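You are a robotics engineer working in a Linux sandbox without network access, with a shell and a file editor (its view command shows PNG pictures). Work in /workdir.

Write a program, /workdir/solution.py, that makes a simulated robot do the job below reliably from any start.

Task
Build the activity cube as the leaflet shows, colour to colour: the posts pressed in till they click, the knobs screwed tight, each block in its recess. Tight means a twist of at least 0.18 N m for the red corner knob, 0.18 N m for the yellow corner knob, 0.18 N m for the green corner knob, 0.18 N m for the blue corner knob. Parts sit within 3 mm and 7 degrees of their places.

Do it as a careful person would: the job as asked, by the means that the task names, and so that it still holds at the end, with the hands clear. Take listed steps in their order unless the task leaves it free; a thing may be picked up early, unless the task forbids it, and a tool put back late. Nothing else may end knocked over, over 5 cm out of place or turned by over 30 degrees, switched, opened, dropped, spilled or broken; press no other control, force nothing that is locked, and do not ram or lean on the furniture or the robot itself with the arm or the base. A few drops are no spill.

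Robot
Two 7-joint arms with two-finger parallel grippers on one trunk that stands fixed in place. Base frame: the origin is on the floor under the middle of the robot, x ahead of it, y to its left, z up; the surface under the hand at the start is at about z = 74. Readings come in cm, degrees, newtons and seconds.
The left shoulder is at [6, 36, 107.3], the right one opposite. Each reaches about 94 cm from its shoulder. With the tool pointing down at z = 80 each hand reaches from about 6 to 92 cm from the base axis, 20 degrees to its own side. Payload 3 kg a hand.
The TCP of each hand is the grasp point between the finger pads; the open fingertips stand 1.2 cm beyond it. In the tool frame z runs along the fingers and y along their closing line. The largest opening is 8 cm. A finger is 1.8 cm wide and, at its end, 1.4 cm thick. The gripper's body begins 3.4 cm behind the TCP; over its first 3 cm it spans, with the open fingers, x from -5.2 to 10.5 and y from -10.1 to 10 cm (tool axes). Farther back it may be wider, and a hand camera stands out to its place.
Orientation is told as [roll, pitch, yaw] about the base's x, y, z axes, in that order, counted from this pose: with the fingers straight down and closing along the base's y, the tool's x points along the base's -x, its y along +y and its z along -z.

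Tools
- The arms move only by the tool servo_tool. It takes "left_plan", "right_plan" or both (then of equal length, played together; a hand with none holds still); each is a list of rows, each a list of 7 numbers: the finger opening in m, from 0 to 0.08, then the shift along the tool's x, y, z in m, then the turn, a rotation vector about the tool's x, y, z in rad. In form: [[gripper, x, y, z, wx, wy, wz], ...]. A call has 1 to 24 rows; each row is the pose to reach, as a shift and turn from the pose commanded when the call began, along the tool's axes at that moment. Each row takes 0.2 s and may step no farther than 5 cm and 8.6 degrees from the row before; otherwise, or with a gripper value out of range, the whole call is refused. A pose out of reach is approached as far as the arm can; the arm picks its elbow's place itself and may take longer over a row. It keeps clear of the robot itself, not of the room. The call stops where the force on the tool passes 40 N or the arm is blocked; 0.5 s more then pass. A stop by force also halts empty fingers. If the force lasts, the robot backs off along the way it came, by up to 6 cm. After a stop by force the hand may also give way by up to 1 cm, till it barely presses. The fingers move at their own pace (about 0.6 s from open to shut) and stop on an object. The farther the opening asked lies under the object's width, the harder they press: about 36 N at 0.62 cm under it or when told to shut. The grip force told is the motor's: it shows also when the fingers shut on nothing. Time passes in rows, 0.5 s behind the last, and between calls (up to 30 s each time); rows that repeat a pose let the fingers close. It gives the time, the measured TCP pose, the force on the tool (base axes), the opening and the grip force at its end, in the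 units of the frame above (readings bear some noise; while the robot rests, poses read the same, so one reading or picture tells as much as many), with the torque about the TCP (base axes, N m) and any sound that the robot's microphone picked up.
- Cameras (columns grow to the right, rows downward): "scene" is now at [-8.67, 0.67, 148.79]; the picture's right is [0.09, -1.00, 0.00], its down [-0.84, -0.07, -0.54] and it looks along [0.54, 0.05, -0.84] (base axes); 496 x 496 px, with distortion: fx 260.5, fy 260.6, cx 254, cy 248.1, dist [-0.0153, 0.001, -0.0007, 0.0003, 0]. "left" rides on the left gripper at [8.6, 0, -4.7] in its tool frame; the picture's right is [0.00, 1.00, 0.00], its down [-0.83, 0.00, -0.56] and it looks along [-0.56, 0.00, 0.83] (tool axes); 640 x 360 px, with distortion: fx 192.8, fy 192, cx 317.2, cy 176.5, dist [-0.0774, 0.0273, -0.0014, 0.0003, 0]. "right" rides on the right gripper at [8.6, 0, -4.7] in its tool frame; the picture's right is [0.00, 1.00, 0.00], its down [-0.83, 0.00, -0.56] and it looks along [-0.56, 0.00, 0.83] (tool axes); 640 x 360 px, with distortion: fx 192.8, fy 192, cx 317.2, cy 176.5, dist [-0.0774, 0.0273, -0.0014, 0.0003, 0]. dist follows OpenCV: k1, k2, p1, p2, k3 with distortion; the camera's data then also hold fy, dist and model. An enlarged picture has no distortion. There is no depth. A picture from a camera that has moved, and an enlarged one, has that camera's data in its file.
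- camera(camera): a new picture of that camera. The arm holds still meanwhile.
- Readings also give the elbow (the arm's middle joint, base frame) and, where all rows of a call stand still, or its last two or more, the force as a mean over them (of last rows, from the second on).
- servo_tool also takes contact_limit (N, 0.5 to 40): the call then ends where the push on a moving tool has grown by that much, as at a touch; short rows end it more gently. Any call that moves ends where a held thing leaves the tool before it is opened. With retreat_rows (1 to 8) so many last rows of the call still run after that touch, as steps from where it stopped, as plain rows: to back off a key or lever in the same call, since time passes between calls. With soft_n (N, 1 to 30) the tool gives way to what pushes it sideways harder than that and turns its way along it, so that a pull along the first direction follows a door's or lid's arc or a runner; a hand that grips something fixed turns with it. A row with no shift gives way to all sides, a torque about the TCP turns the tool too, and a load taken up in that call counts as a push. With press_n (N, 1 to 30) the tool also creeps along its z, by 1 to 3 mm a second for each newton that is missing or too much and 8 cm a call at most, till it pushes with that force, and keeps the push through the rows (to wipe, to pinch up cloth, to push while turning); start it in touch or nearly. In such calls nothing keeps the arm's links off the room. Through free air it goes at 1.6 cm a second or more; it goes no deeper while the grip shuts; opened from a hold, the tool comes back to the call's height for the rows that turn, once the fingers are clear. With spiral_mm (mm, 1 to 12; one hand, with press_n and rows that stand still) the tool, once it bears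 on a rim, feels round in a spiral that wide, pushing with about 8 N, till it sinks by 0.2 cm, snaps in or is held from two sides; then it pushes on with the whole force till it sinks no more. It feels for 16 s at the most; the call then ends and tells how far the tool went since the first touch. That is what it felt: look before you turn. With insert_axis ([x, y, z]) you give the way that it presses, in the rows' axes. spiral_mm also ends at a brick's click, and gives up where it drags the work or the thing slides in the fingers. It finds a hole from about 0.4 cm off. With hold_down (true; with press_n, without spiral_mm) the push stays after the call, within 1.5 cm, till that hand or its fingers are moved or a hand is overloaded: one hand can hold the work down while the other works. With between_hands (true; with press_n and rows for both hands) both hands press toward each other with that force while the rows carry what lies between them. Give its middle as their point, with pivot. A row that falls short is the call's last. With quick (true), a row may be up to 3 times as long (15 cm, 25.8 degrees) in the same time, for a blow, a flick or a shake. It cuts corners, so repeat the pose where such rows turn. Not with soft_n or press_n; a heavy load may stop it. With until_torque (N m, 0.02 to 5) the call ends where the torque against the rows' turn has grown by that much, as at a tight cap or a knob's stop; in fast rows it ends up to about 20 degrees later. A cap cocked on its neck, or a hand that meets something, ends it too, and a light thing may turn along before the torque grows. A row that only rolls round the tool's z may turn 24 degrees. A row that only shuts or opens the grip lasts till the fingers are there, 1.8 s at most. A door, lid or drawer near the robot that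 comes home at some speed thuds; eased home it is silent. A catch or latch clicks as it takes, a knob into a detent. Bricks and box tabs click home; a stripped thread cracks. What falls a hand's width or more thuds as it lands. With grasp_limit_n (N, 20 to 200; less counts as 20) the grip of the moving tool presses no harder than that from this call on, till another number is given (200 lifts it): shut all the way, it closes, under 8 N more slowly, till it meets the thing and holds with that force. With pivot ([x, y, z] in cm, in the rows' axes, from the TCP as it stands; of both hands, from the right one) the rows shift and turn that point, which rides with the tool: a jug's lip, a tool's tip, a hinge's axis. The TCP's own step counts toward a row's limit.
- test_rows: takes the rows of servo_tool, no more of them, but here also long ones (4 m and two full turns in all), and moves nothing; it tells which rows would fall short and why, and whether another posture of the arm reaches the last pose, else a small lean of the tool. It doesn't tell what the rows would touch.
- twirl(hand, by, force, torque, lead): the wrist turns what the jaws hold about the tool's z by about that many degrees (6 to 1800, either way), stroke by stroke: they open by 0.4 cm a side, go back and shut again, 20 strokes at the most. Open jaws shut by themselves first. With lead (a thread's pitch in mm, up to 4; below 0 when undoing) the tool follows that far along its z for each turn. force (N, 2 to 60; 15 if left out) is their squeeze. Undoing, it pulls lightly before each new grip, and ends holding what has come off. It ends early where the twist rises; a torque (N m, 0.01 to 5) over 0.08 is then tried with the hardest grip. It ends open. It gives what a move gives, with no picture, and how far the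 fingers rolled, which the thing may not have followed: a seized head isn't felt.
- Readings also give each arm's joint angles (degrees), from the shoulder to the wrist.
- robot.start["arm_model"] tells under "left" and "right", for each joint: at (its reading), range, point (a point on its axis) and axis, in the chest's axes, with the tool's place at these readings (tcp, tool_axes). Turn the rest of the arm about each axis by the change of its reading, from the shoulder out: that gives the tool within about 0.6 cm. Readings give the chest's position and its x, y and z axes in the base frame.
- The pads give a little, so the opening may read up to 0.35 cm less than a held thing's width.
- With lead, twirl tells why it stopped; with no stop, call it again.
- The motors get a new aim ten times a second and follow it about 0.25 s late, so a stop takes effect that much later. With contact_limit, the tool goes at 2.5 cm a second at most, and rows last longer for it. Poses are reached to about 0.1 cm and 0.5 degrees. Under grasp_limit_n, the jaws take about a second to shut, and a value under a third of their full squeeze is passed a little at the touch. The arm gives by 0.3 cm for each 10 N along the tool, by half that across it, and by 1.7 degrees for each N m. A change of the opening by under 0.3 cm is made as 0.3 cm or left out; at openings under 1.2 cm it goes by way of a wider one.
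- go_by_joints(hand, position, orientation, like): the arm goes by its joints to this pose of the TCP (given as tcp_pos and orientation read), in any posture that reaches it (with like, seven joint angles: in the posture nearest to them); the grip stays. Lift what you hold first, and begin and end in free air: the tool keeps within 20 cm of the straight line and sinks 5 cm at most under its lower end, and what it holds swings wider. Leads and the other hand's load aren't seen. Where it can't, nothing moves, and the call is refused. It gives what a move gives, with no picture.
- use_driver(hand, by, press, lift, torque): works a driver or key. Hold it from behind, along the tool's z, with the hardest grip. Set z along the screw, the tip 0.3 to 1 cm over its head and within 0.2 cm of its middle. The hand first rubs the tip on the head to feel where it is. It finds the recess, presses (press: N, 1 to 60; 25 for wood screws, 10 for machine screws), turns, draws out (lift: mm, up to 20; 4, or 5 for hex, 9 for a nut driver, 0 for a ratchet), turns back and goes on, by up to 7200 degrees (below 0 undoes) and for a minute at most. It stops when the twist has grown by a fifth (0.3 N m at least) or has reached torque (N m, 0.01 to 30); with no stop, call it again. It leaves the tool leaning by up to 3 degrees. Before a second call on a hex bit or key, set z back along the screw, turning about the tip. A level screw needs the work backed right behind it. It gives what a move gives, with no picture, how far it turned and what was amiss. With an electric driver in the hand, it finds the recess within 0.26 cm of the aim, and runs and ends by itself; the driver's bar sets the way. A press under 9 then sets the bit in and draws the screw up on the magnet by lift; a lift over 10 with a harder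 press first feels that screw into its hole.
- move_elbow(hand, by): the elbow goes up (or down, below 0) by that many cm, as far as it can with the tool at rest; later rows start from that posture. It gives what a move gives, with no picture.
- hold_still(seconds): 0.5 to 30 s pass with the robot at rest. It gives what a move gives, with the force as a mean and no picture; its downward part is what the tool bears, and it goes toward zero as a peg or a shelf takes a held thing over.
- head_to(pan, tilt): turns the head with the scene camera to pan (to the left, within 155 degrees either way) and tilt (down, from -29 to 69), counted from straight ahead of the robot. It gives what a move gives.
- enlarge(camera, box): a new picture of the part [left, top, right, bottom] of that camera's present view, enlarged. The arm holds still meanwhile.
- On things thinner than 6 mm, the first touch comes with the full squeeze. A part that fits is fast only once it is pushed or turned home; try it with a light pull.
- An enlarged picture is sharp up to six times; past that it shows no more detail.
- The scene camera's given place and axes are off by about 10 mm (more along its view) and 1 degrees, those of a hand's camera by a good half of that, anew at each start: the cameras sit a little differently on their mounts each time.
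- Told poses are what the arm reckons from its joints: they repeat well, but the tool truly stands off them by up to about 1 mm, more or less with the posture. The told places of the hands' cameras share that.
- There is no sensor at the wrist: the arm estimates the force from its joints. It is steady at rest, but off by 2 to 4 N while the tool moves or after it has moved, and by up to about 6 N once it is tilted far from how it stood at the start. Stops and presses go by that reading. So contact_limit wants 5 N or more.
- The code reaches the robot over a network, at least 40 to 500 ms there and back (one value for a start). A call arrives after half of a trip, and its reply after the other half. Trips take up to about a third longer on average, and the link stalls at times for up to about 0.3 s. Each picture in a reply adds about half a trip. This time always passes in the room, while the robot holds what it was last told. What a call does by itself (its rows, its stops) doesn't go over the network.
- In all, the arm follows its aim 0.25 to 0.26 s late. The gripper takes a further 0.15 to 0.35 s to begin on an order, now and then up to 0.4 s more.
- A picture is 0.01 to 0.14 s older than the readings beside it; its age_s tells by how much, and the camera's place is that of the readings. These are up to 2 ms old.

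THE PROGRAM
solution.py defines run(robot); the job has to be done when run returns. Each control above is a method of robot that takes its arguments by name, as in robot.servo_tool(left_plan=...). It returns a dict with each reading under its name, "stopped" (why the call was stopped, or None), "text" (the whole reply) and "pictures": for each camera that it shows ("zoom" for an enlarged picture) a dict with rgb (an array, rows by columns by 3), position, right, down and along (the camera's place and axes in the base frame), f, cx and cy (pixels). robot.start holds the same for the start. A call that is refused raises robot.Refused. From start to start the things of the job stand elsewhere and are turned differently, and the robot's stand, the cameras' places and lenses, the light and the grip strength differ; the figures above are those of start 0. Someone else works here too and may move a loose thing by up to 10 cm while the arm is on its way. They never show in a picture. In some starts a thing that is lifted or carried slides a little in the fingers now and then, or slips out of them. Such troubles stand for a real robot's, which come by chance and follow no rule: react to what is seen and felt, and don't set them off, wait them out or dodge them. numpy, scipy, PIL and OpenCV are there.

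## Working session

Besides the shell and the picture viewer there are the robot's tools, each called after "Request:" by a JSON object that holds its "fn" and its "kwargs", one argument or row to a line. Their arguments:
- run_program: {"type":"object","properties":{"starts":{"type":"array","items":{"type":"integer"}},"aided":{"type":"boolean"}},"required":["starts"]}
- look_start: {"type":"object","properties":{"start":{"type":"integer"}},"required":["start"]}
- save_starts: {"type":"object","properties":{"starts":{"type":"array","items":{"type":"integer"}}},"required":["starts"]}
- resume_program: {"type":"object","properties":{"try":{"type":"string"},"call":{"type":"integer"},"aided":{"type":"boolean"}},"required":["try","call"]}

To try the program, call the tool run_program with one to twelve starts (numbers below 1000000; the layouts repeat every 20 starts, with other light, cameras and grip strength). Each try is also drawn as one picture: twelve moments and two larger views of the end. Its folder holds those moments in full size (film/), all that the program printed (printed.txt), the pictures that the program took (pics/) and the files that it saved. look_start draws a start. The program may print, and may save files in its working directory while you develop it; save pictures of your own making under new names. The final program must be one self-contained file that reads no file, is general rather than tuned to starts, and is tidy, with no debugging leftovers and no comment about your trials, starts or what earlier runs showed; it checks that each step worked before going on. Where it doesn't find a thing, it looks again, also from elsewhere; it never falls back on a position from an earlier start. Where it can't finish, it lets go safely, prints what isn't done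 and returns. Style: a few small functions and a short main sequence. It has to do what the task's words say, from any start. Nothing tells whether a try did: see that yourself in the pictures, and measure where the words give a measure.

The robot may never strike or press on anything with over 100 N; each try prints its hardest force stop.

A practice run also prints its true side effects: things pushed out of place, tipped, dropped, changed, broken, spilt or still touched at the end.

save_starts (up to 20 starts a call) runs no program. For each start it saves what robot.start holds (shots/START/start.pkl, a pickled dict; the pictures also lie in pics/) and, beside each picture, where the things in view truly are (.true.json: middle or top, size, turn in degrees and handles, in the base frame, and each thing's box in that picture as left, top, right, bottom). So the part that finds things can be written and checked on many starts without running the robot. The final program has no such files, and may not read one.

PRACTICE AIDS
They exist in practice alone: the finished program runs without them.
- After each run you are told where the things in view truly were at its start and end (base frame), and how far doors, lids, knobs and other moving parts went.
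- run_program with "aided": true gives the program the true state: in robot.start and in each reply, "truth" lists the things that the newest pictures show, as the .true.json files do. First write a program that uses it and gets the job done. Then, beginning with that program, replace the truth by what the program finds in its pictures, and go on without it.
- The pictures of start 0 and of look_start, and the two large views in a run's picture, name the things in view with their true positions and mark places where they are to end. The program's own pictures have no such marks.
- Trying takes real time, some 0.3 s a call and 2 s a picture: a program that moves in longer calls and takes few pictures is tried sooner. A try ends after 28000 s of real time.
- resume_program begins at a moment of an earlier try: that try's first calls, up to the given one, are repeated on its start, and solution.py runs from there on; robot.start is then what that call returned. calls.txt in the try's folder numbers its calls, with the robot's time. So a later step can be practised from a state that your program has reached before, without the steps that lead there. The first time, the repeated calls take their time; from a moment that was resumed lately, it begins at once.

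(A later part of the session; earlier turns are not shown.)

Request:
{"fn": "run_program", "kwargs": {
  "starts": [82,83,84,85,86,87,88,89,90,91,92,93]
}}

```text
start 82: the program ran to its end; ended at 1635 s after 651 calls; force stops 0; side effects: none; picture: runs/039_start82/film.png
truly, at the start (base frame, cm): cube base middle [55.4, 7.8, 75.0], turned -90.0 degrees; orange sun panel middle [57.5, -14.2, 78.6], turned -90.0 degrees; purple star panel middle [45.1, -14.2, 78.6], turned -90.0 degrees; teal raindrop panel middle [63.7, -14.2, 78.6], turned -90.0 degrees; pink heart panel middle [51.3, -14.2, 78.6], turned -90.0 degrees; cube lid middle [58.0, 34.3, 76.4], turned -90.0 degrees; red round block middle [44.1, 31.4, 75.9], turned -90.0 degrees; blue square block middle [44.1, 43.0, 75.9], turned -90.0 degrees; green triangle block middle [43.8, 37.7, 75.9], turned -60.0 degrees; yellow hexagon block middle [44.1, 25.6, 75.9], turned -90.0 degrees; red corner post middle [51.3, -24.7, 80.4], turned -90.0 degrees; red corner knob middle [57.5, -30.5, 75.4], turned -135.0 degrees; yellow corner post middle [63.7, -24.7, 80.4], turned -90.0 degrees; yellow corner knob middle [45.1, -30.5, 75.4], turned -135.0 degrees; green corner post middle [45.1, -24.7, 80.4], turned -90.0 degrees; green corner knob middle [63.7, -30.5, 75.4], turned -135.0 degrees
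truly, at the end (base frame, cm): cube base middle [55.2, 7.8, 75.0], turned -92.0 degrees; orange sun panel middle [48.3, 8.0, 80.2], turned -92.0 degrees; purple star panel middle [54.8, 0.9, 80.2], turned 178.0 degrees; teal raindrop panel middle [61.9, 7.6, 80.2], turned -92.0 degrees; pink heart panel middle [55.3, 14.6, 80.2], turned 178.0 degrees; cube lid middle [55.2, 7.8, 86.5], turned -92.0 degrees; red round block middle [50.1, 8.0, 86.6], turned -6.0 degrees; blue square block middle [55.0, 2.7, 86.6], turned -93.0 degrees; green triangle block middle [59.6, 8.0, 86.6], turned -63.0 degrees; yellow hexagon block middle [55.3, 12.7, 86.6], turned -92.0 degrees; red corner post middle [48.6, 14.8, 80.9], turned -92.0 degrees; red corner knob middle [48.6, 14.8, 86.9], turned -152.0 degrees; yellow corner post middle [48.1, 1.3, 80.9], turned -92.0 degrees; yellow corner knob middle [48.1, 1.3, 86.9], turned -147.0 degrees; green corner post middle [61.7, 0.7, 80.9], turned -92.0 degrees; green corner knob middle [61.7, 0.7, 86.9], turned -142.0 degrees
258 pink panel Setback: it slipped out of the fingers
cpu 34

start 83: the program ran to its end; ended at 820 s after 403 calls; force stops 0; side effects: none; picture: runs/039_start83/film.png
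truly, at the start (base frame, cm): cube base middle [62.2, 3.9, 75.0], turned -91.0 degrees; orange sun panel middle [64.6, -21.3, 78.6], turned -90.0 degrees; purple star panel middle [52.2, -21.3, 78.6], turned -90.0 degrees; teal raindrop panel middle [70.8, -21.3, 78.6], turned -90.0 degrees; pink heart panel middle [58.4, -21.3, 78.6], turned -90.0 degrees; cube lid middle [64.8, 30.1, 76.4], turned -90.0 degrees; red round block middle [50.8, 27.3, 75.9], turned -90.0 degrees; blue square block middle [50.9, 38.9, 75.9], turned -90.0 degrees; green triangle block middle [50.6, 33.5, 75.9], turned -60.0 degrees; yellow hexagon block middle [50.8, 21.5, 75.9], turned -90.0 degrees; red corner post middle [58.4, -31.8, 80.4], turned -90.0 degrees; red corner knob middle [64.6, -37.6, 75.4], turned -135.0 degrees; yellow corner post middle [70.8, -31.8, 80.4], turned -90.0 degrees; yellow corner knob middle [52.2, -37.6, 75.4], turned -135.0 degrees; green corner post middle [52.2, -31.8, 80.4], turned -90.0 degrees; green corner knob middle [70.8, -37.6, 75.4], turned -135.0 degrees
truly, at the end (base frame, cm): cube base middle [61.1, 4.0, 75.0], turned -91.0 degrees; orange sun panel middle [54.3, 4.2, 80.2], turned -91.0 degrees; purple star panel middle [61.0, -2.7, 80.2], turned 179.0 degrees; teal raindrop panel middle [67.9, 3.8, 80.2], turned -91.0 degrees; pink heart panel middle [61.3, 10.8, 80.2], turned 179.0 degrees; cube lid middle [61.1, 4.0, 86.5], turned -92.0 degrees; red round block middle [50.8, 27.3, 75.9], turned -90.0 degrees; blue square block middle [50.9, 38.9, 75.9], turned -90.0 degrees; green triangle block middle [50.6, 33.5, 75.9], turned -60.0 degrees; yellow hexagon block middle [50.8, 21.5, 75.9], turned -90.0 degrees; red corner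 post middle [54.4, 10.9, 80.9], turned -91.0 degrees; red corner knob middle [64.6, -37.6, 75.4], turned -135.0 degrees; yellow corner post middle [54.1, -2.7, 80.9], turned -92.0 degrees; yellow corner knob middle [52.2, -37.6, 75.4], turned -135.0 degrees; green corner post middle [67.7, -2.9, 80.9], turned -91.0 degrees; green corner knob middle [70.8, -37.6, 75.4], turned -135.0 degrees
807 green knob Setback: the place is out of reach
810 green knob Setback: the place is out of reach
812 green knob Setback: the place is out of reach
815 green knob Setback: the place is out of reach
817 green knob Setback: the place is out of reach
818 green knob Stopped, as the place is out of reach. Not done: green knob, yellow knob, red knob, yellow block, green block, blue block, red block
cpu 25

start 84: the program ran to its end; ended at 1763 s after 623 calls; force stops 0; side effects: none; picture: runs/039_start84/film.png
truly, at the start (base frame, cm): cube base middle [59.0, -2.8, 75.0], turned -90.0 degrees; orange sun panel middle [60.2, -24.5, 78.6], turned -90.0 degrees; purple star panel middle [47.8, -24.6, 78.6], turned -90.0 degrees; teal raindrop panel middle [66.4, -24.5, 78.6], turned -90.0 degrees; pink heart panel middle [54.0, -24.6, 78.6], turned -90.0 degrees; cube lid middle [61.5, 26.3, 76.4], turned -94.0 degrees; red round block middle [47.4, 24.3, 75.9], turned -94.0 degrees; blue square block middle [48.2, 35.9, 75.9], turned -94.0 degrees; green triangle block middle [47.6, 30.6, 75.9], turned -64.0 degrees; yellow hexagon block middle [47.0, 18.5, 75.9], turned -94.0 degrees; red corner post middle [54.0, -35.1, 80.4], turned -90.0 degrees; red corner knob middle [60.3, -40.8, 75.4], turned -135.0 degrees; yellow corner post middle [66.4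, -35.0, 80.4], turned -90.0 degrees; yellow corner knob middle [47.9, -40.9, 75.4], turned -135.0 degrees; green corner post middle [47.8, -35.1, 80.4], turned -90.0 degrees; green corner knob middle [66.5, -40.8, 75.4], turned -135.0 degrees
truly, at the end (base frame, cm): cube base middle [58.5, -2.9, 75.0], turned -91.0 degrees; orange sun panel middle [51.7, -2.9, 80.2], turned -91.0 degrees; purple star panel middle [58.3, -9.7, 80.2], turned 179.0 degrees; teal raindrop panel middle [65.3, -3.1, 80.2], turned -91.0 degrees; pink heart panel middle [58.6, 3.9, 80.2], turned 179.0 degrees; cube lid middle [58.6, -2.9, 86.5], turned -91.0 degrees; red round block middle [53.5, -2.8, 86.6], turned 0.0 degrees; blue square block middle [58.5, -7.9, 86.6], turned -91.0 degrees; green triangle block middle [63.1, -2.6, 86.6], turned -61.0 degrees; yellow hexagon block middle [58.7, 2.1, 86.6], turned -91.0 degrees; red corner post middle [51.8, 4.0, 80.9], turned -91.0 degrees; red corner knob middle [51.8, 4.0, 86.9], turned -151.0 degrees; yellow corner post middle [51.6, -9.6, 80.9], turned -91.0 degrees; yellow corner knob middle [51.6, -9.6, 86.9], turned -148.0 degrees; green corner post middle [65.2, -9.8, 80.9], turned -91.0 degrees; green corner knob middle [65.2, -9.8, 86.9], turned -148.0 degrees
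118 blue post Setback: it slipped out of the fingers
cpu 32

start 85: the program ran to its end; ended at 1816 s after 721 calls; force stops 0; side effects: none; picture: runs/039_start85/film.png
truly, at the start (base frame, cm): cube base middle [59.0, 11.3, 75.0], turned -90.0 degrees; orange sun panel middle [60.8, -10.5, 78.6], turned -90.0 degrees; purple star panel middle [48.4, -10.4, 78.6], turned -90.0 degrees; teal raindrop panel middle [67.0, -10.5, 78.6], turned -90.0 degrees; pink heart panel middle [54.6, -10.5, 78.6], turned -90.0 degrees; cube lid middle [61.5, 37.8, 76.4], turned -90.0 degrees; red round block middle [47.6, 34.9, 75.9], turned -90.0 degrees; blue square block middle [47.6, 46.5, 75.9], turned -90.0 degrees; green triangle block middle [47.3, 41.2, 75.9], turned -60.0 degrees; yellow hexagon block middle [47.6, 29.1, 75.9], turned -90.0 degrees; red corner post middle [54.5, -21.0, 80.4], turned -90.0 degrees; red corner knob middle [60.7, -26.8, 75.4], turned -135.0 degrees; yellow corner post middle [66.9, -21.0, 80.4], turned -90.0 degrees; yellow corner knob middle [48.3, -26.7, 75.4], turned -135.0 degrees; green corner post middle [48.3, -20.9, 80.4], turned -90.0 degrees; green corner knob middle [66.9, -26.8, 75.4], turned -135.0 degrees
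truly, at the end (base frame, cm): cube base middle [54.0, 10.8, 75.0], turned -89.0 degrees; orange sun panel middle [47.2, 10.6, 80.2], turned -89.0 degrees; purple star panel middle [54.1, 4.0, 80.2], turned -179.0 degrees; teal raindrop panel middle [60.9, 10.9, 80.2], turned -89.0 degrees; pink heart panel middle [54.0, 17.6, 80.2], turned -179.0 degrees; cube lid middle [54.0, 10.8, 86.5], turned -89.0 degrees; red round block middle [49.0, 10.7, 86.6], turned -1.0 degrees; blue square block middle [54.0, 5.8, 86.6], turned -89.0 degrees; green triangle block middle [58.5, 11.3, 86.6], turned -59.0 degrees; yellow hexagon block middle [53.9, 15.8, 86.6], turned -89.0 degrees; red corner post middle [47.2, 17.5, 80.9], turned -89.0 degrees; red corner knob middle [47.2, 17.5, 86.9], turned -151.0 degrees; yellow corner post middle [47.3, 3.9, 80.9], turned -89.0 degrees; yellow corner knob middle [47.3, 3.9, 86.9], turned -124.0 degrees; green corner post middle [60.9, 4.1, 80.9], turned -89.0 degrees; green corner knob middle [60.9, 4.1, 86.9], turned -142.0 degrees
467 orange panel Setback: it slipped out of the fingers
1163 yellow knob Setback: the fingers find no room beside it
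cpu 57

start 86: the program ran to its end; ended at 1694 s after 637 calls; force stops 0; side effects: none; picture: runs/039_start86/film.png
truly, at the start (base frame, cm): cube base middle [59.5, 0.6, 75.0], turned -84.0 degrees; orange sun panel middle [61.0, -24.8, 78.6], turned -90.0 degrees; purple star panel middle [48.6, -24.8, 78.6], turned -90.0 degrees; teal raindrop panel middle [67.2, -24.8, 78.6], turned -90.0 degrees; pink heart panel middle [54.8, -24.8, 78.6], turned -90.0 degrees; cube lid middle [61.5, 27.4, 76.4], turned -89.0 degrees; red round block middle [47.6, 24.3, 75.9], turned -89.0 degrees; blue square block middle [47.4, 35.9, 75.9], turned -89.0 degrees; green triangle block middle [47.2, 30.5, 75.9], turned -59.0 degrees; yellow hexagon block middle [47.7, 18.5, 75.9], turned -89.0 degrees; red corner post middle [54.8, -35.3, 80.4], turned -90.0 degrees; red corner knob middle [61.0, -41.1, 75.4], turned -135.0 degrees; yellow corner post middle [67.2, -35.3, 80.4], turned -90.0 degrees; yellow corner knob middle [48.6, -41.1, 75.4], turned -135.0 degrees; green corner post middle [48.6, -35.3, 80.4], turned -90.0 degrees; green corner knob middle [67.2, -41.1, 75.4], turned -135.0 degrees
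truly, at the end (base frame, cm): cube base middle [59.4, 0.5, 75.0], turned -84.0 degrees; orange sun panel middle [52.7, -0.2, 80.2], turned -84.0 degrees; purple star panel middle [60.2, -6.2, 80.2], turned -174.0 degrees; teal raindrop panel middle [66.2, 1.2, 80.2], turned -84.0 degrees; pink heart panel middle [58.8, 7.3, 80.2], turned -174.0 degrees; cube lid middle [59.5, 0.6, 86.5], turned -84.0 degrees; red round block middle [54.5, 0.1, 86.6], turned 4.0 degrees; blue square block middle [59.9, -4.5, 86.6], turned -84.0 degrees; green triangle block middle [63.9, 0.6, 86.6], turned 66.0 degrees; yellow hexagon block middle [58.9, 5.5, 86.6], turned -84.0 degrees; red corner post middle [52.0, 6.6, 80.9], turned -84.0 degrees; red corner knob middle [52.0, 6.6, 86.9], turned -138.0 degrees; yellow corner post middle [53.4, -7.0, 80.9], turned -84.0 degrees; yellow corner knob middle [53.4, -7.0, 86.9], turned -150.0 degrees; green corner post middle [66.9, -5.6, 80.9], turned -84.0 degrees; green corner knob middle [66.9, -5.6, 86.9], turned -134.0 degrees
cpu 35

start 87: the program ran to its end; ended at 1870 s after 641 calls; force stops 0; side effects: none; picture: runs/039_start87/film.png
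truly, at the start (base frame, cm): cube base middle [60.6, 3.3, 75.0], turned -66.0 degrees; orange sun panel middle [64.5, -21.3, 78.6], turned -90.0 degrees; purple star panel middle [52.1, -21.3, 78.6], turned -90.0 degrees; teal raindrop panel middle [70.7, -21.3, 78.6], turned -90.0 degrees; pink heart panel middle [58.3, -21.3, 78.6], turned -90.0 degrees; cube lid middle [64.9, 30.6, 76.4], turned -92.0 degrees; red round block middle [50.9, 28.1, 75.9], turned -92.0 degrees; blue square block middle [51.2, 39.7, 75.9], turned -92.0 degrees; green triangle block middle [50.8, 34.4, 75.9], turned -62.0 degrees; yellow hexagon block middle [50.7, 22.3, 75.9], turned -92.0 degrees; red corner post middle [58.3, -31.8, 80.4], turned -90.0 degrees; red corner knob middle [64.5, -37.6, 75.4], turned -135.0 degrees; yellow corner post middle [70.7, -31.8, 80.4], turned -90.0 degrees; yellow corner knob middle [52.1, -37.6, 75.4], turned -135.0 degrees; green corner post middle [52.1, -31.8, 80.4], turned -90.0 degrees; green corner knob middle [70.7, -37.6, 75.4], turned -135.0 degrees
truly, at the end (base frame, cm): cube base middle [60.1, 3.1, 75.0], turned -66.0 degrees; orange sun panel middle [53.9, 0.3, 80.2], turned -66.0 degrees; purple star panel middle [62.9, -3.1, 80.2], turned -156.0 degrees; teal raindrop panel middle [66.3, 5.9, 80.2], turned -66.0 degrees; pink heart panel middle [57.4, 9.3, 80.2], turned -156.0 degrees; cube lid middle [60.1, 3.1, 86.5], turned -67.0 degrees; red round block middle [55.4, 1.1, 86.6], turned -8.0 degrees; blue square block middle [62.1, -1.5, 86.6], turned -66.0 degrees; green triangle block middle [64.0, 5.3, 86.6], turned -37.0 degrees; yellow hexagon block middle [58.2, 7.7, 86.6], turned -127.0 degrees; red corner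 post middle [51.2, 6.6, 80.9], turned -67.0 degrees; red corner knob middle [51.2, 6.6, 86.9], turned -161.0 degrees; yellow corner post middle [56.6, -5.9, 80.9], turned -66.0 degrees; yellow corner knob middle [56.6, -5.9, 86.9], turned -159.0 degrees; green corner post middle [69.1, -0.4, 80.9], turned -66.0 degrees; green corner knob middle [69.1, -0.4, 86.9], turned -170.0 degrees
cpu 34

start 88: the program ran to its end; ended at 1981 s after 678 calls; force stops 0; side effects: none; picture: runs/039_start88/film.png
truly, at the start (base frame, cm): cube base middle [62.4, 8.0, 75.0], turned -95.0 degrees; orange sun panel middle [64.5, -14.2, 78.6], turned -90.0 degrees; purple star panel middle [52.1, -14.2, 78.6], turned -90.0 degrees; teal raindrop panel middle [70.7, -14.2, 78.6], turned -90.0 degrees; pink heart panel middle [58.3, -14.2, 78.6], turned -90.0 degrees; cube lid middle [64.6, 34.8, 76.4], turned -93.0 degrees; red round block middle [50.5, 32.5, 75.9], turned -93.0 degrees; blue square block middle [51.1, 44.1, 75.9], turned -93.0 degrees; green triangle block middle [50.6, 38.7, 75.9], turned -63.0 degrees; yellow hexagon block middle [50.3, 26.7, 75.9], turned -93.0 degrees; red corner post middle [58.3, -24.7, 80.4], turned -90.0 degrees; red corner knob middle [64.5, -30.5, 75.4], turned -135.0 degrees; yellow corner post middle [70.7, -24.7, 80.4], turned -90.0 degrees; yellow corner knob middle [52.1, -30.5, 75.4], turned -135.0 degrees; green corner post middle [52.1, -24.7, 80.4], turned -90.0 degrees; green corner knob middle [70.7, -30.5, 75.4], turned -135.0 degrees
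truly, at the end (base frame, cm): cube base middle [57.3, 8.1, 75.0], turned -96.0 degrees; orange sun panel middle [50.6, 8.9, 80.2], turned -96.0 degrees; purple star panel middle [56.5, 1.3, 80.2], turned 174.0 degrees; teal raindrop panel middle [64.1, 7.4, 80.2], turned -97.0 degrees; pink heart panel middle [58.2, 14.8, 80.2], turned 173.0 degrees; cube lid middle [57.3, 8.1, 86.5], turned -97.0 degrees; red round block middle [52.3, 8.6, 86.6], turned -14.0 degrees; blue square block middle [56.8, 3.0, 86.6], turned -97.0 degrees; green triangle block middle [61.8, 8.0, 86.6], turned -67.0 degrees; yellow hexagon block middle [58.0, 13.1, 86.6], turned -96.0 degrees; red corner post middle [51.3, 15.6, 80.9], turned -96.0 degrees; red corner knob middle [51.3, 15.6, 86.9], turned -163.0 degrees; yellow corner post middle [49.8, 2.1, 80.9], turned -96.0 degrees; yellow corner knob middle [49.8, 2.1, 86.9], turned -135.0 degrees; green corner post middle [63.3, 0.6, 80.9], turned -96.0 degrees; green corner knob middle [63.3, 0.6, 86.9], turned -148.0 degrees
503 purple panel Setback: it slipped out of the fingers
1266 yellow knob Setback: the fingers find no room beside it
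cpu 38

start 89: the program ran to its end; ended at 1385 s after 650 calls; force stops 0; side effects: none; picture: runs/039_start89/film.png
truly, at the start (base frame, cm): cube base middle [65.7, 5.2, 75.0], turned -90.0 degrees; orange sun panel middle [68.1, -17.8, 78.6], turned -90.0 degrees; purple star panel middle [55.7, -17.8, 78.6], turned -90.0 degrees; teal raindrop panel middle [74.3, -17.7, 78.6], turned -90.0 degrees; pink heart panel middle [61.9, -17.8, 78.6], turned -90.0 degrees; cube lid middle [68.3, 31.2, 76.4], turned -89.0 degrees; red round block middle [54.4, 28.1, 75.9], turned -89.0 degrees; blue square block middle [54.3, 39.7, 75.9], turned -89.0 degrees; green triangle block middle [54.1, 34.4, 75.9], turned -59.0 degrees; yellow hexagon block middle [54.5, 22.3, 75.9], turned -89.0 degrees; red corner post middle [61.9, -28.3, 80.4], turned -90.0 degrees; red corner knob middle [68.1, -34.1, 75.4], turned -135.0 degrees; yellow corner post middle [74.3, -28.2, 80.4], turned -90.0 degrees; yellow corner knob middle [55.7, -34.1, 75.4], turned -135.0 degrees; green corner post middle [55.7, -28.3, 80.4], turned -90.0 degrees; green corner knob middle [74.3, -34.0, 75.4], turned -135.0 degrees
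truly, at the end (base frame, cm): cube base middle [59.7, 5.2, 75.0], turned -91.0 degrees; orange sun panel middle [52.9, 5.2, 80.2], turned -91.0 degrees; purple star panel middle [59.6, -1.5, 80.2], turned 179.0 degrees; teal raindrop panel middle [66.5, 5.2, 80.2], turned -91.0 degrees; pink heart panel middle [59.8, 12.1, 80.2], turned 179.0 degrees; cube lid middle [59.8, 5.3, 86.5], turned -91.0 degrees; red round block middle [54.4, 28.1, 75.9], turned -89.0 degrees; blue square block middle [54.3, 39.7, 75.9], turned -89.0 degrees; green triangle block middle [54.1, 34.4, 75.9], turned -59.0 degrees; yellow hexagon block middle [54.5, 22.3, 75.9], turned -89.0 degrees; red corner post middle [53.0, 12.1, 80.9], turned -91.0 degrees; red corner knob middle [69.7, -33.3, 75.4], turned -134.0 degrees; yellow corner post middle [52.9, -1.5, 80.9], turned -91.0 degrees; yellow corner knob middle [65.4, -32.1, 75.4], turned -139.0 degrees; green corner post middle [66.5, -1.7, 80.9], turned -91.0 degrees; green corner knob middle [66.5, -1.7, 86.9], turned -132.0 degrees
1074 yellow knob Setback: it is no longer where it was
1154 yellow knob Setback: the fingers find no room beside it
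1233 yellow knob Setback: the fingers find no room beside it
1307 yellow knob Setback: the fingers find no room beside it
1377 yellow knob Setback: the fingers find no room beside it
1379 yellow knob Stopped, as the fingers find no room beside it. Not done: yellow knob, red knob, yellow block, green block, blue block, red block
cpu 34

start 90: the program ran to its end; ended at 916 s after 582 calls; force stops 0; side effects: none; picture: runs/039_start90/film.png
truly, at the start (base frame, cm): cube base middle [62.5, 0.7, 75.0], turned -90.0 degrees; orange sun panel middle [64.5, -21.3, 78.6], turned -90.0 degrees; purple star panel middle [52.1, -21.3, 78.6], turned -90.0 degrees; teal raindrop panel middle [70.7, -21.3, 78.6], turned -90.0 degrees; pink heart panel middle [58.3, -21.3, 78.6], turned -90.0 degrees; cube lid middle [65.0, 27.2, 76.4], turned -90.0 degrees; red round block middle [51.1, 24.3, 75.9], turned -90.0 degrees; blue square block middle [51.1, 35.9, 75.9], turned -90.0 degrees; green triangle block middle [50.9, 30.6, 75.9], turned -60.0 degrees; yellow hexagon block middle [51.1, 18.5, 75.9], turned -90.0 degrees; red corner post middle [58.3, -31.8, 80.4], turned -90.0 degrees; red corner knob middle [64.5, -37.6, 75.4], turned -135.0 degrees; yellow corner post middle [70.7, -31.8, 80.4], turned -90.0 degrees; yellow corner knob middle [52.1, -37.6, 75.4], turned -135.0 degrees; green corner post middle [52.1, -31.8, 80.4], turned -90.0 degrees; green corner knob middle [70.7, -37.6, 75.4], turned -135.0 degrees
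truly, at the end (base frame, cm): cube base middle [62.5, 0.7, 75.0], turned -90.0 degrees; orange sun panel middle [55.8, 0.6, 80.2], turned -90.0 degrees; purple star panel middle [62.5, -6.1, 80.2], turned -180.0 degrees; teal raindrop panel middle [69.4, 0.7, 80.2], turned -90.0 degrees; pink heart panel middle [62.6, 7.5, 80.2], turned -180.0 degrees; cube lid middle [62.5, 0.7, 86.5], turned -90.0 degrees; red round block middle [51.1, 24.3, 75.9], turned -90.0 degrees; blue square block middle [51.1, 35.9, 75.9], turned -90.0 degrees; green triangle block middle [50.9, 30.6, 75.9], turned -60.0 degrees; yellow hexagon block middle [51.1, 18.5, 75.9], turned -90.0 degrees; red corner post middle [55.7, 7.5, 80.9], turned -90.0 degrees; red corner knob middle [66.4, -37.3, 75.4], turned -135.0 degrees; yellow corner post middle [55.7, -6.1, 80.9], turned -90.0 degrees; yellow corner knob middle [53.3, -37.5, 75.4], turned -134.0 degrees; green corner post middle [69.3, -6.1, 80.9], turned -90.0 degrees; green corner knob middle [71.9, -37.3, 75.4], turned -134.0 degrees
107 blue post Setback: it slipped out of the fingers
624 blue knob Setback: the fingers find no room beside it
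699 blue knob Setback: the fingers find no room beside it
779 blue knob Setback: the fingers find no room beside it
842 blue knob Setback: the fingers find no room beside it
908 blue knob Setback: the fingers find no room beside it
910 blue knob Stopped, as the fingers find no room beside it. Not done: blue knob, green knob, yellow knob, red knob, yellow block, green block, blue block, red block
cpu 26

start 91: the program ran to its end; ended at 1756 s after 657 calls; force stops 0; side effects: none; picture: runs/039_start91/film.png
truly, at the start (base frame, cm): cube base middle [66.1, 5.0, 75.0], turned -91.0 degrees; orange sun panel middle [68.1, -17.8, 78.6], turned -90.0 degrees; purple star panel middle [55.7, -17.8, 78.6], turned -90.0 degrees; teal raindrop panel middle [74.3, -17.7, 78.6], turned -90.0 degrees; pink heart panel middle [61.9, -17.8, 78.6], turned -90.0 degrees; cube lid middle [68.6, 30.8, 76.4], turned -90.0 degrees; red round block middle [54.7, 27.9, 75.9], turned -90.0 degrees; blue square block middle [54.7, 39.5, 75.9], turned -90.0 degrees; green triangle block middle [54.4, 34.1, 75.9], turned -60.0 degrees; yellow hexagon block middle [54.7, 22.1, 75.9], turned -90.0 degrees; red corner post middle [61.9, -28.3, 80.4], turned -90.0 degrees; red corner knob middle [68.1, -34.1, 75.4], turned -135.0 degrees; yellow corner post middle [74.3, -28.2, 80.4], turned -90.0 degrees; yellow corner knob middle [55.7, -34.1, 75.4], turned -135.0 degrees; green corner post middle [55.7, -28.3, 80.4], turned -90.0 degrees; green corner knob middle [74.3, -34.0, 75.4], turned -135.0 degrees
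truly, at the end (base frame, cm): cube base middle [60.1, 4.9, 75.0], turned -92.0 degrees; orange sun panel middle [53.2, 5.3, 80.2], turned -92.0 degrees; purple star panel middle [59.8, -1.9, 80.2], turned 178.0 degrees; teal raindrop panel middle [66.9, 4.7, 80.2], turned -93.0 degrees; pink heart panel middle [60.4, 11.7, 80.2], turned 178.0 degrees; cube lid middle [60.0, 4.9, 86.5], turned -93.0 degrees; red round block middle [55.1, 5.2, 86.6], turned -12.0 degrees; blue square block middle [59.9, 0.0, 86.6], turned -93.0 degrees; green triangle block middle [64.4, 5.1, 86.6], turned -63.0 degrees; yellow hexagon block middle [60.3, 9.9, 86.6], turned -93.0 degrees; red corner post middle [53.6, 12.0, 80.9], turned -92.0 degrees; red corner knob middle [53.6, 12.0, 86.9], turned -159.0 degrees; yellow corner post middle [53.0, -1.6, 80.9], turned -92.0 degrees; yellow corner knob middle [53.0, -1.6, 86.9], turned -160.0 degrees; green corner post middle [66.6, -2.2, 80.9], turned -93.0 degrees; green corner knob middle [66.6, -2.2, 86.9], turned -154.0 degrees
1705 red block Setback: it is no longer where it was
cpu 36

start 92: the program ran to its end; ended at 1664 s after 636 calls; force stops 0; side effects: none; picture: runs/039_start92/film.png
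truly, at the start (base frame, cm): cube base middle [51.9, -2.8, 75.0], turned -90.0 degrees; orange sun panel middle [53.9, -24.8, 78.6], turned -90.0 degrees; purple star panel middle [41.5, -24.8, 78.6], turned -90.0 degrees; teal raindrop panel middle [60.1, -24.8, 78.6], turned -90.0 degrees; pink heart panel middle [47.7, -24.8, 78.6], turned -90.0 degrees; cube lid middle [54.4, 23.7, 76.4], turned -90.0 degrees; red round block middle [40.5, 20.8, 75.9], turned -90.0 degrees; blue square block middle [40.5, 32.4, 75.9], turned -90.0 degrees; green triangle block middle [40.3, 27.0, 75.9], turned -60.0 degrees; yellow hexagon block middle [40.5, 15.0, 75.9], turned -90.0 degrees; red corner post middle [47.7, -35.3, 80.4], turned -90.0 degrees; red corner knob middle [53.9, -41.1, 75.4], turned -135.0 degrees; yellow corner post middle [60.1, -35.3, 80.4], turned -90.0 degrees; yellow corner knob middle [41.5, -41.1, 75.4], turned -135.0 degrees; green corner post middle [41.5, -35.3, 80.4], turned -90.0 degrees; green corner knob middle [60.1, -41.1, 75.4], turned -135.0 degrees
truly, at the end (base frame, cm): cube base middle [51.7, -2.9, 75.0], turned -91.0 degrees; orange sun panel middle [44.9, -2.8, 80.2], turned -91.0 degrees; purple star panel middle [51.6, -9.7, 80.2], turned 178.0 degrees; teal raindrop panel middle [58.5, -3.1, 80.2], turned -92.0 degrees; pink heart panel middle [51.9, 3.9, 80.2], turned 179.0 degrees; cube lid middle [51.8, -2.9, 86.5], turned -91.0 degrees; red round block middle [46.8, -2.8, 86.6], turned -5.0 degrees; blue square block middle [51.6, -7.9, 86.6], turned -91.0 degrees; green triangle block middle [56.3, -2.6, 86.6], turned -61.0 degrees; yellow hexagon block middle [51.9, 2.0, 86.6], turned -31.0 degrees; red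 corner post middle [45.0, 4.1, 80.9], turned -91.0 degrees; red corner knob middle [45.0, 4.1, 86.9], turned -151.0 degrees; yellow corner post middle [44.7, -9.5, 80.9], turned -91.0 degrees; yellow corner knob middle [44.7, -9.5, 86.9], turned -147.0 degrees; green corner post middle [58.3, -9.9, 80.9], turned -92.0 degrees; green corner knob middle [58.3, -9.9, 86.9], turned -149.0 degrees
cpu 34

start 93: the program ran to its end; ended at 1112 s after 635 calls; force stops 0; side effects: none; picture: runs/039_start93/film.png
truly, at the start (base frame, cm): cube base middle [61.5, 8.9, 75.0], turned -96.0 degrees; orange sun panel middle [64.6, -14.2, 78.6], turned -90.0 degrees; purple star panel middle [52.2, -14.2, 78.6], turned -90.0 degrees; teal raindrop panel middle [70.8, -14.2, 78.6], turned -90.0 degrees; pink heart panel middle [58.4, -14.2, 78.6], turned -90.0 degrees; cube lid middle [64.7, 35.6, 76.4], turned -88.0 degrees; red round block middle [50.8, 32.3, 75.9], turned -88.0 degrees; blue square block middle [50.5, 43.9, 75.9], turned -88.0 degrees; green triangle block middle [50.4, 38.6, 75.9], turned -58.0 degrees; yellow hexagon block middle [51.0, 26.5, 75.9], turned -88.0 degrees; red corner post middle [58.4, -24.7, 80.4], turned -90.0 degrees; red corner knob middle [64.6, -30.5, 75.4], turned -135.0 degrees; yellow corner post middle [70.8, -24.7, 80.4], turned -90.0 degrees; yellow corner knob middle [52.2, -30.5, 75.4], turned -135.0 degrees; green corner post middle [52.2, -24.7, 80.4], turned -90.0 degrees; green corner knob middle [70.8, -30.5, 75.4], turned -135.0 degrees
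truly, at the end (base frame, cm): cube base middle [56.8, 9.3, 75.0], turned -96.0 degrees; orange sun panel middle [50.1, 10.0, 80.2], turned -96.0 degrees; purple star panel middle [56.1, 2.5, 80.2], turned 174.0 degrees; teal raindrop panel middle [63.5, 8.5, 80.2], turned -96.0 degrees; pink heart panel middle [57.6, 16.0, 80.2], turned 174.0 degrees; cube lid middle [56.8, 9.3, 86.5], turned -96.0 degrees; red round block middle [50.9, 32.3, 75.9], turned -88.0 degrees; blue square block middle [50.5, 43.9, 75.9], turned -88.0 degrees; green triangle block middle [50.4, 38.6, 75.9], turned -58.0 degrees; yellow hexagon block middle [51.0, 26.5, 75.9], turned -88.0 degrees; red corner post middle [50.7, 16.7, 80.9], turned -96.0 degrees; red corner knob middle [65.9, -30.2, 75.4], turned -136.0 degrees; yellow corner post middle [49.3, 3.2, 80.9], turned -96.0 degrees; yellow corner knob middle [53.0, -30.4, 75.4], turned -135.0 degrees; green corner post middle [62.8, 1.8, 80.9], turned 174.0 degrees; green corner knob middle [71.6, -30.3, 75.4], turned -135.0 degrees
171 green post Setback: it slipped out of the fingers
443 red post Setback: it slipped out of the fingers
811 blue knob Setback: the fingers did not close on it
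887 blue knob Setback: the fingers find no room beside it
961 blue knob Setback: the fingers find no room beside it
1034 blue knob Setback: the fingers find no room beside it
1104 blue knob Setback: the fingers find no room beside it
1106 blue knob Stopped, as the fingers find no room beside it. Not done: blue knob, green knob, yellow knob, red knob, yellow block, green block, blue block, red block
cpu 83
```

```bash
cd /workdir; sed -n '/=  blue knob call/,$p' runs/039_start90/log.txt | cut -c1-220 | head -70
```

```text
 551 =  blue knob call 336
 553   l servo  [62.46, 0.86, 100.03] [-0.2, 0.0, 0.2] F [1.0, -0.3, -1.8] w 3.75  
 557   l servo  [41.89, 44.93, 105.16] [0.2, -0.3, 0.2] F [0.2, -2.5, -1.2] w 3.75  
 558 . l go_by {'position': [42, 45, 105], 'orientation': [0, 0, 0], 'like': [14, -30, 0, 152, 0, 58, 14]} [41.97, 44.94, 105.02] [0.2, -0.2, 0.2] F [0.5, -1.9, -1.0] w 3.75  
 558   fit likeliest 107 [ 58.33 -37.91  74.4    1.38] d [-0.07  0.09  0.    0.    0.    1.38] 1.0
 558    likeliest Head [ 58.33 -37.91   1.38]
 562   r servo  [58.31, -37.95, 92.0] [0.1, -0.3, 91.4] F [1.1, -2.0, 0.0] w 4.19  
 563   r servo  [58.32, -37.9, 84.78] [0.1, 0.2, 91.2] F [0.2, -2.3, 0.7] w 4.19  
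 563   fit sight 108 [ 58.5  -37.62  74.4   90.17] d [ 0.09  0.02  0.    0.    0.   -1.21] 0.87
 565   r servo  [58.58, -37.58, 84.82] [0.1, 0.2, 90.3] F [0.1, -2.4, 0.2] w 4.19  
 566   r servo  [58.45, -37.61, 78.79] [-0.4, -0.1, 90.3] F [1.8, -2.5, 0.3] w 4.19  
 566   fit reach_for 109 [ 58.5  -37.62  74.4   90.17] d [ 0.  0.  0.  0.  0. -0.] 0.0
 566   fit reach_for 110 [ 61.29 -36.3   74.4   46.2 ] d [  0.51  -0.68   0.     0.     0.   -28.97] 0.81
 566    lift 3.48
 569   r servo  [61.28, -36.37, 78.29] [0.0, -0.1, 46.0] F [-0.1, -2.9, -0.4] w 4.19  
 570   r servo  [61.26, -36.27, 78.28] [0.0, -0.1, 46.1] F [0.0, -3.2, -0.2] w 4.19  
 572   r servo  [61.26, -36.27, 78.28] [0.0, -0.1, 46.1] F [0.0, -3.1, -0.2] w 4.19  
 573   r servo  [61.38, -36.26, 78.29] [0.0, -0.1, 46.1] F [-0.1, -3.3, 0.1] w 4.19  
 574 . r servo {'contact_limit': 10} [61.3, -36.37, 77.63] [-0.1, -0.1, 46.1] F [0.2, -3.0, 1.0] w 4.19 stopped in row 4 (right hand): TOUCH 
 575   r servo  [61.36, -36.32, 84.79] [0.1, 0.1, 46.1] F [1.0, -2.0, -1.0] w 4.19  
 576   r servo  [58.51, -37.58, 84.77] [-0.2, -0.2, 45.3] F [1.1, -1.6, -0.8] w 4.19  
 578   r servo  [58.45, -37.67, 78.77] [0.1, 0.1, 45.3] F [0.4, -2.2, -0.9] w 4.19  
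 578   fit reach_for 111 [ 58.5  -37.62  74.4   45.17] d [0. 0. 0. 0. 0. 0.] 0.0
 578   fit reach_for 112 [ 61.21 -36.29  74.4    7.6 ] d [  0.78  -0.08   0.     0.     0.   -22.57] 0.88
 578    lift 2.53
 580   r servo  [61.25, -36.3, 78.34] [0.0, 0.3, 7.3] F [0.2, -1.6, 0.4] w 4.19  
 582 . r servo {'contact_limit': 10} [61.27, -36.33, 77.23] [0.0, -0.2, 7.4] F [1.0, -1.9, 0.5] w 4.19 stopped in row 6 (right hand): TOUCH 
 583   r servo  [61.19, -36.3, 84.74] [-0.1, -0.2, 7.4] F [0.6, -2.5, -1.2] w 4.19  
 587   r servo  [58.54, -37.63, 84.79] [-0.1, -0.3, 135.6] F [0.2, -2.7, -0.3] w 4.19  
 589   r servo  [58.53, -37.6, 78.74] [0.2, 0.1, 134.8] F [1.2, -0.3, 0.4] w 4.19  
 589   fit reach_for 113 [ 58.5  -37.62  74.4  135.17] d [0. 0. 0. 0. 0. 0.] 0.0
 589   fit reach_for 114 [ 61.38 -36.27  74.4  133.5 ] d [ -0.99  -0.04   0.     0.     0.   -16.67] 0.8
 589   fit reach_for 115 [ 61.38 -36.27  74.4  135.05] d [ -0.99  -0.04   0.     0.     0.   -15.12] 0.79
 589   fit reach_for 116 [ 61.38 -36.27  74.4  133.45] d [-0.97 -0.2   0.    0.    0.   -7.72] 0.79
 589   fit reach_for 117 [ 61.38 -36.27  74.4  179.97] d [-0.98  0.11  0.    0.    0.   20.8 ] 0.79
 589   fit reach_for 118 [ 57.1  -36.22  74.4  150.17] d [ 0. -0.  0.  0.  0.  0.] 0.0
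 589   fit reach_for 119 [ 57.1  -36.22  74.4  150.17] d [ 0. -0.  0.  0.  0.  0.] 0.0
 589   fit reach_for 120 [ 57.1  -36.22  74.4  141.17] d [ 0.  0.  0.  0.  0. -0.] 0.0
 589   fit reach_for 121 [ 57.1  -36.22  74.4  159.17] d [-0.  0.  0.  0.  0.  0.] 0.0
 589   fit reach_for 122 [ 57.3  -38.62  74.4  135.17] d [ 0. -0.  0.  0.  0.  0.] 0.0
 589   fit reach_for 123 [ 57.3  -38.62  74.4  135.17] d [ 0. -0.  0.  0.  0.  0.] 0.0
 589   fit reach_for 124 [ 57.3  -38.62  74.4  126.17] d [ 0. -0.  0.  0.  0. -0.] 0.0
 589   fit reach_for 125 [ 57.3  -38.62  74.4  144.17] d [0. 0. 0. 0. 0. 0.] 0.0
 589    lift -2.94
 591   r servo  [61.37, -36.26, 78.33] [0.2, 0.1, 133.9] F [0.1, -1.3, -0.5] w 4.19  
 593 . r servo {'contact_limit': 10} [61.41, -36.2, 77.21] [-0.3, -0.3, 133.4] F [-0.3, -0.8, 1.4] w 4.19 stopped in row 6 (right hand): TOUCH 
 594   r servo  [61.3, -36.26, 84.69] [-0.3, -0.1, 133.3] F [-0.4, -1.8, -0.2] w 4.19  
 598   r servo  [58.53, -37.57, 84.79] [-0.2, 0.1, 0.1] F [1.1, -1.4, -0.3] w 4.19  
 599   r servo  [58.54, -37.64, 78.74] [0.3, -0.2, 0.2] F [0.2, -1.0, 0.2] w 4.19  
 599   fit reach_for 126 [ 58.5  -37.62  74.4    0.17] d [ 0.  0.  0.  0.  0. -0.] 0.0
 599   fit reach_for 127 [ 61.38 -36.21  74.4  -43.75] d [  0.85   0.23   0.     0.     0.   -28.92] 0.91
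 599    lift 1.47
 599   fit reach_for 128 [ 59.69 -36.42  75.87 -43.97] d [ 0.33  0.37  0.    0.    0.   -0.22] 0.49
 602   r servo  [59.67, -36.43, 79.83] [-0.1, 0.2, -43.7] F [-0.2, -2.3, 0.6] w 4.19  
 604 . r servo {'contact_limit': 10} [59.74, -36.42, 77.58] [0.2, -0.5, -44.0] F [-1.6, -1.9, 8.3] w 4.19  
 605   r servo  [59.72, -36.44, 84.33] [-0.2, -0.3, -44.1] F [0.4, -2.7, 0.2] w 4.19  
 609   r servo  [59.8, -36.34, 84.41] [-0.2, 0.0, 50.2] F [0.5, -0.9, 0.0] w 4.19  
 613   r servo  [58.46, -37.71, 84.39] [-0.2, 0.0, 179.9] F [1.0, -1.9, 0.3] w 4.19  
 614   r servo  [58.45, -37.63, 78.71] [-0.2, -0.2, -179.6] F [1.0, -1.7, 0.5] w 4.19  
 614   fit reach_for 129 [  58.5   -37.62   74.4  -179.83] d [ 0. -0.  0.  0.  0. -0.] 0.0
 614   fit reach_for 130 [ 61.51 -36.21  74.4  136.96] d [ -1.02  -0.07   0.     0.     0.   -28.21] 0.99
 614    lift -3.65
 617   r servo  [61.59, -36.19, 78.39] [-0.1, 0.0, 136.9] F [0.0, -3.2, 0.2] w 4.19  
 618   r servo  [61.47, -36.17, 78.3] [-0.1, 0.0, 136.9] F [-0.1, -3.1, 0.3] w 4.19  
 620   r servo  [61.47, -36.18, 78.3] [-0.1, 0.0, 136.9] F [-0.1, -3.1, 0.3] w 4.19  
 621   r servo  [61.52, -36.3, 78.3] [-0.1, 0.0, 136.9] F [-0.1, -3.0, 0.2] w 4.19  
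 623 . r servo {'contact_limit': 10} [61.61, -36.2, 77.21] [-0.2, -0.1, 136.9] F [-0.4, -1.9, 1.1] w 4.19 stopped in row 6 (right hand): TOUCH 
 624   r servo  [61.51, -36.18, 84.72] [-0.1, 0.0, 136.9] F [0.2, -2.4, -0.9] w 4.19  
 624 !! Setback: the fingers find no room beside it
 626   r servo  [61.54, -36.19, 84.76] [0.1, 0.2, 136.9] F [0.1, -2.2, -0.4] w 5.61  
```

```bash
cd /workdir && sed -n '/=  blue knob call/,$p' runs/039_start83/log.txt | cut -c1-330 | tail -42
```

```text
 560   r servo  [68.19, 10.88, 88.68] [0.4, -0.4, 89.8] F [-0.6, -0.2, -2.2] w 2.62  
 562   r servo  [68.1, 10.89, 88.77] [0.4, -0.4, 89.8] F [0.5, 0.8, -2.0] w 2.62  
 563   r servo  [68.21, 10.79, 88.78] [0.4, -0.4, 89.8] F [0.3, 0.8, -1.4] w 2.62  
 564   r servo  [68.11, 10.88, 88.77] [0.4, -0.4, 89.8] F [-0.3, -0.7, -0.9] w 2.62  
 567 . r servo {'contact_limit': 8} [68.08, 10.89, 88.08] [0.4, -0.4, 89.8] F [-1.6, 0.2, -2.1] w 2.62 stopped in row 12 (right hand): TOUCH 
 567 =  insert blue knob True [ 0.04  0.06  0.74  0.38 -0.4   0.15]
 571 . r servo {'press_n': 7} [68.15, 10.73, 88.01] [0.2, 0.4, -40.0] F [-2.8, -4.4, 5.8] w 2.62  
 632 ! r twirl {'by': 1800, 'lead': 1.25, 'torque': 0.3, 'force': 15} [68.03, 10.73, 87.79] [1.1, 0.5, -70.4] F [-0.8, 0.4, -4.5] w 4.11  ['fingers rolled: 930.0', 'strokes: 6']
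 634   r servo  [68.03, 10.74, 87.8] [1.1, 0.5, -70.4] F [-0.8, 0.4, -4.4] w 4.11  
 636   r servo  [68.02, 10.67, 87.43] [-0.2, 0.1, -25.5] F [0.9, 0.1, -2.5] w 4.11  
 699 ! r twirl {'by': 1800, 'lead': 0.2, 'torque': 0.3, 'force': 15} [68.04, 10.74, 87.22] [0.1, 0.3, -65.8] F [2.1, -0.1, -0.6] w 4.08  ['fingers rolled: 940.0', 'strokes: 6']
 700   r servo  [68.04, 10.74, 87.22] [0.1, 0.3, -65.8] F [2.2, 0.0, -0.7] w 4.08  
 703   r servo  [68.08, 10.67, 87.43] [0.0, 0.1, -20.8] F [-0.4, -0.5, -2.7] w 4.08  
 786 ! r twirl {'by': 1800, 'lead': 0.2, 'torque': 0.3, 'force': 15} [68.01, 10.69, 87.35] [0.0, -0.1, -140.6] F [-2.1, 0.6, -1.7] w 4.05 the twist at the wrist rose to the torque asked for ['fingers rolled: 678.0', 'strokes: 9']
 788   r servo  [68.01, 10.69, 87.35] [0.0, -0.1, -140.6] F [-2.0, 0.6, -1.6] w 4.05  
 790   r servo  [68.02, 10.66, 87.43] [0.0, -0.1, -95.7] F [-0.1, 1.0, -3.5] w 4.05  
 802 ! r twirl {'by': 60, 'lead': 0.2, 'torque': 0.2, 'force': 40} [68.03, 10.67, 87.42] [0.1, -0.1, -97.5] F [-0.2, 2.2, -2.8] w 4.08 the twist at the wrist rose to the torque asked for ['fingers rolled: 2.0', 'strokes: 2']
 803   r servo  [68.03, 10.67, 87.42] [0.1, -0.1, -97.5] F [-0.1, 2.3, -2.9] w 4.08  
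 805   r servo  [68.03, 10.67, 87.42] [0.1, -0.1, -97.5] F [-0.1, 2.3, -2.8] w 4.08  
 805 =  green knob call 391
 806   r servo  [68.0, 10.61, 99.98] [0.0, 0.0, -97.5] F [-1.3, -0.1, -2.2] w 4.08  
 807   r servo  [65.01, 4.04, 100.56] [0.0, 0.1, -86.2] F [1.1, -0.4, -2.8] w 4.08  
 807 !! Setback: the place is out of reach
 809   r servo  [64.95, 4.14, 100.63] [0.0, 0.1, -86.0] F [1.1, 1.3, -2.1] w 5.47  
 809 =  green knob call 394
 810   r servo  [64.58, 2.95, 100.59] [0.0, 0.1, -85.5] F [-0.8, 0.5, -2.5] w 5.47  
 810 !! Setback: the place is out of reach
 812   r servo  [64.56, 2.99, 100.6] [0.0, 0.1, -85.0] F [-0.7, 0.4, -1.4] w 6.9  
 812 =  green knob call 396
 812   r servo  [64.33, 2.62, 100.64] [0.0, 0.1, -85.0] F [-0.7, -0.5, -2.9] w 6.9  
 812 !! Setback: the place is out of reach
 814   r servo  [64.34, 2.64, 100.63] [0.5, 0.1, -85.0] F [-0.2, -0.7, -2.0] w 7.99  
 814 =  green knob call 398
 815   r servo  [64.28, 2.52, 100.57] [0.4, -0.1, -84.5] F [-1.5, 0.0, -2.8] w 7.99  
 815 !! Setback: the place is out of reach
 816   r servo  [64.28, 2.53, 100.58] [0.4, -0.1, -84.6] F [-1.5, 0.0, -2.8] w 7.99  
 816 =  green knob call 400
 817   r servo  [63.61, 1.68, 100.59] [0.5, 0.0, -84.0] F [-0.3, 1.2, -1.9] w 7.99  
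 817 !! Setback: the place is out of reach
 818   r servo  [63.64, 1.7, 100.59] [0.4, -0.1, -84.0] F [-0.5, 1.1, -2.0] w 7.99  
 818 !! Stopped, as the place is out of reach. Not done: green knob, yellow knob, red knob, yellow block, green block, blue block, red block
 819   r servo  [63.62, 1.5, 100.6] [0.4, 0.0, -83.5] F [0.2, 1.6, -1.7] w 7.99  
```

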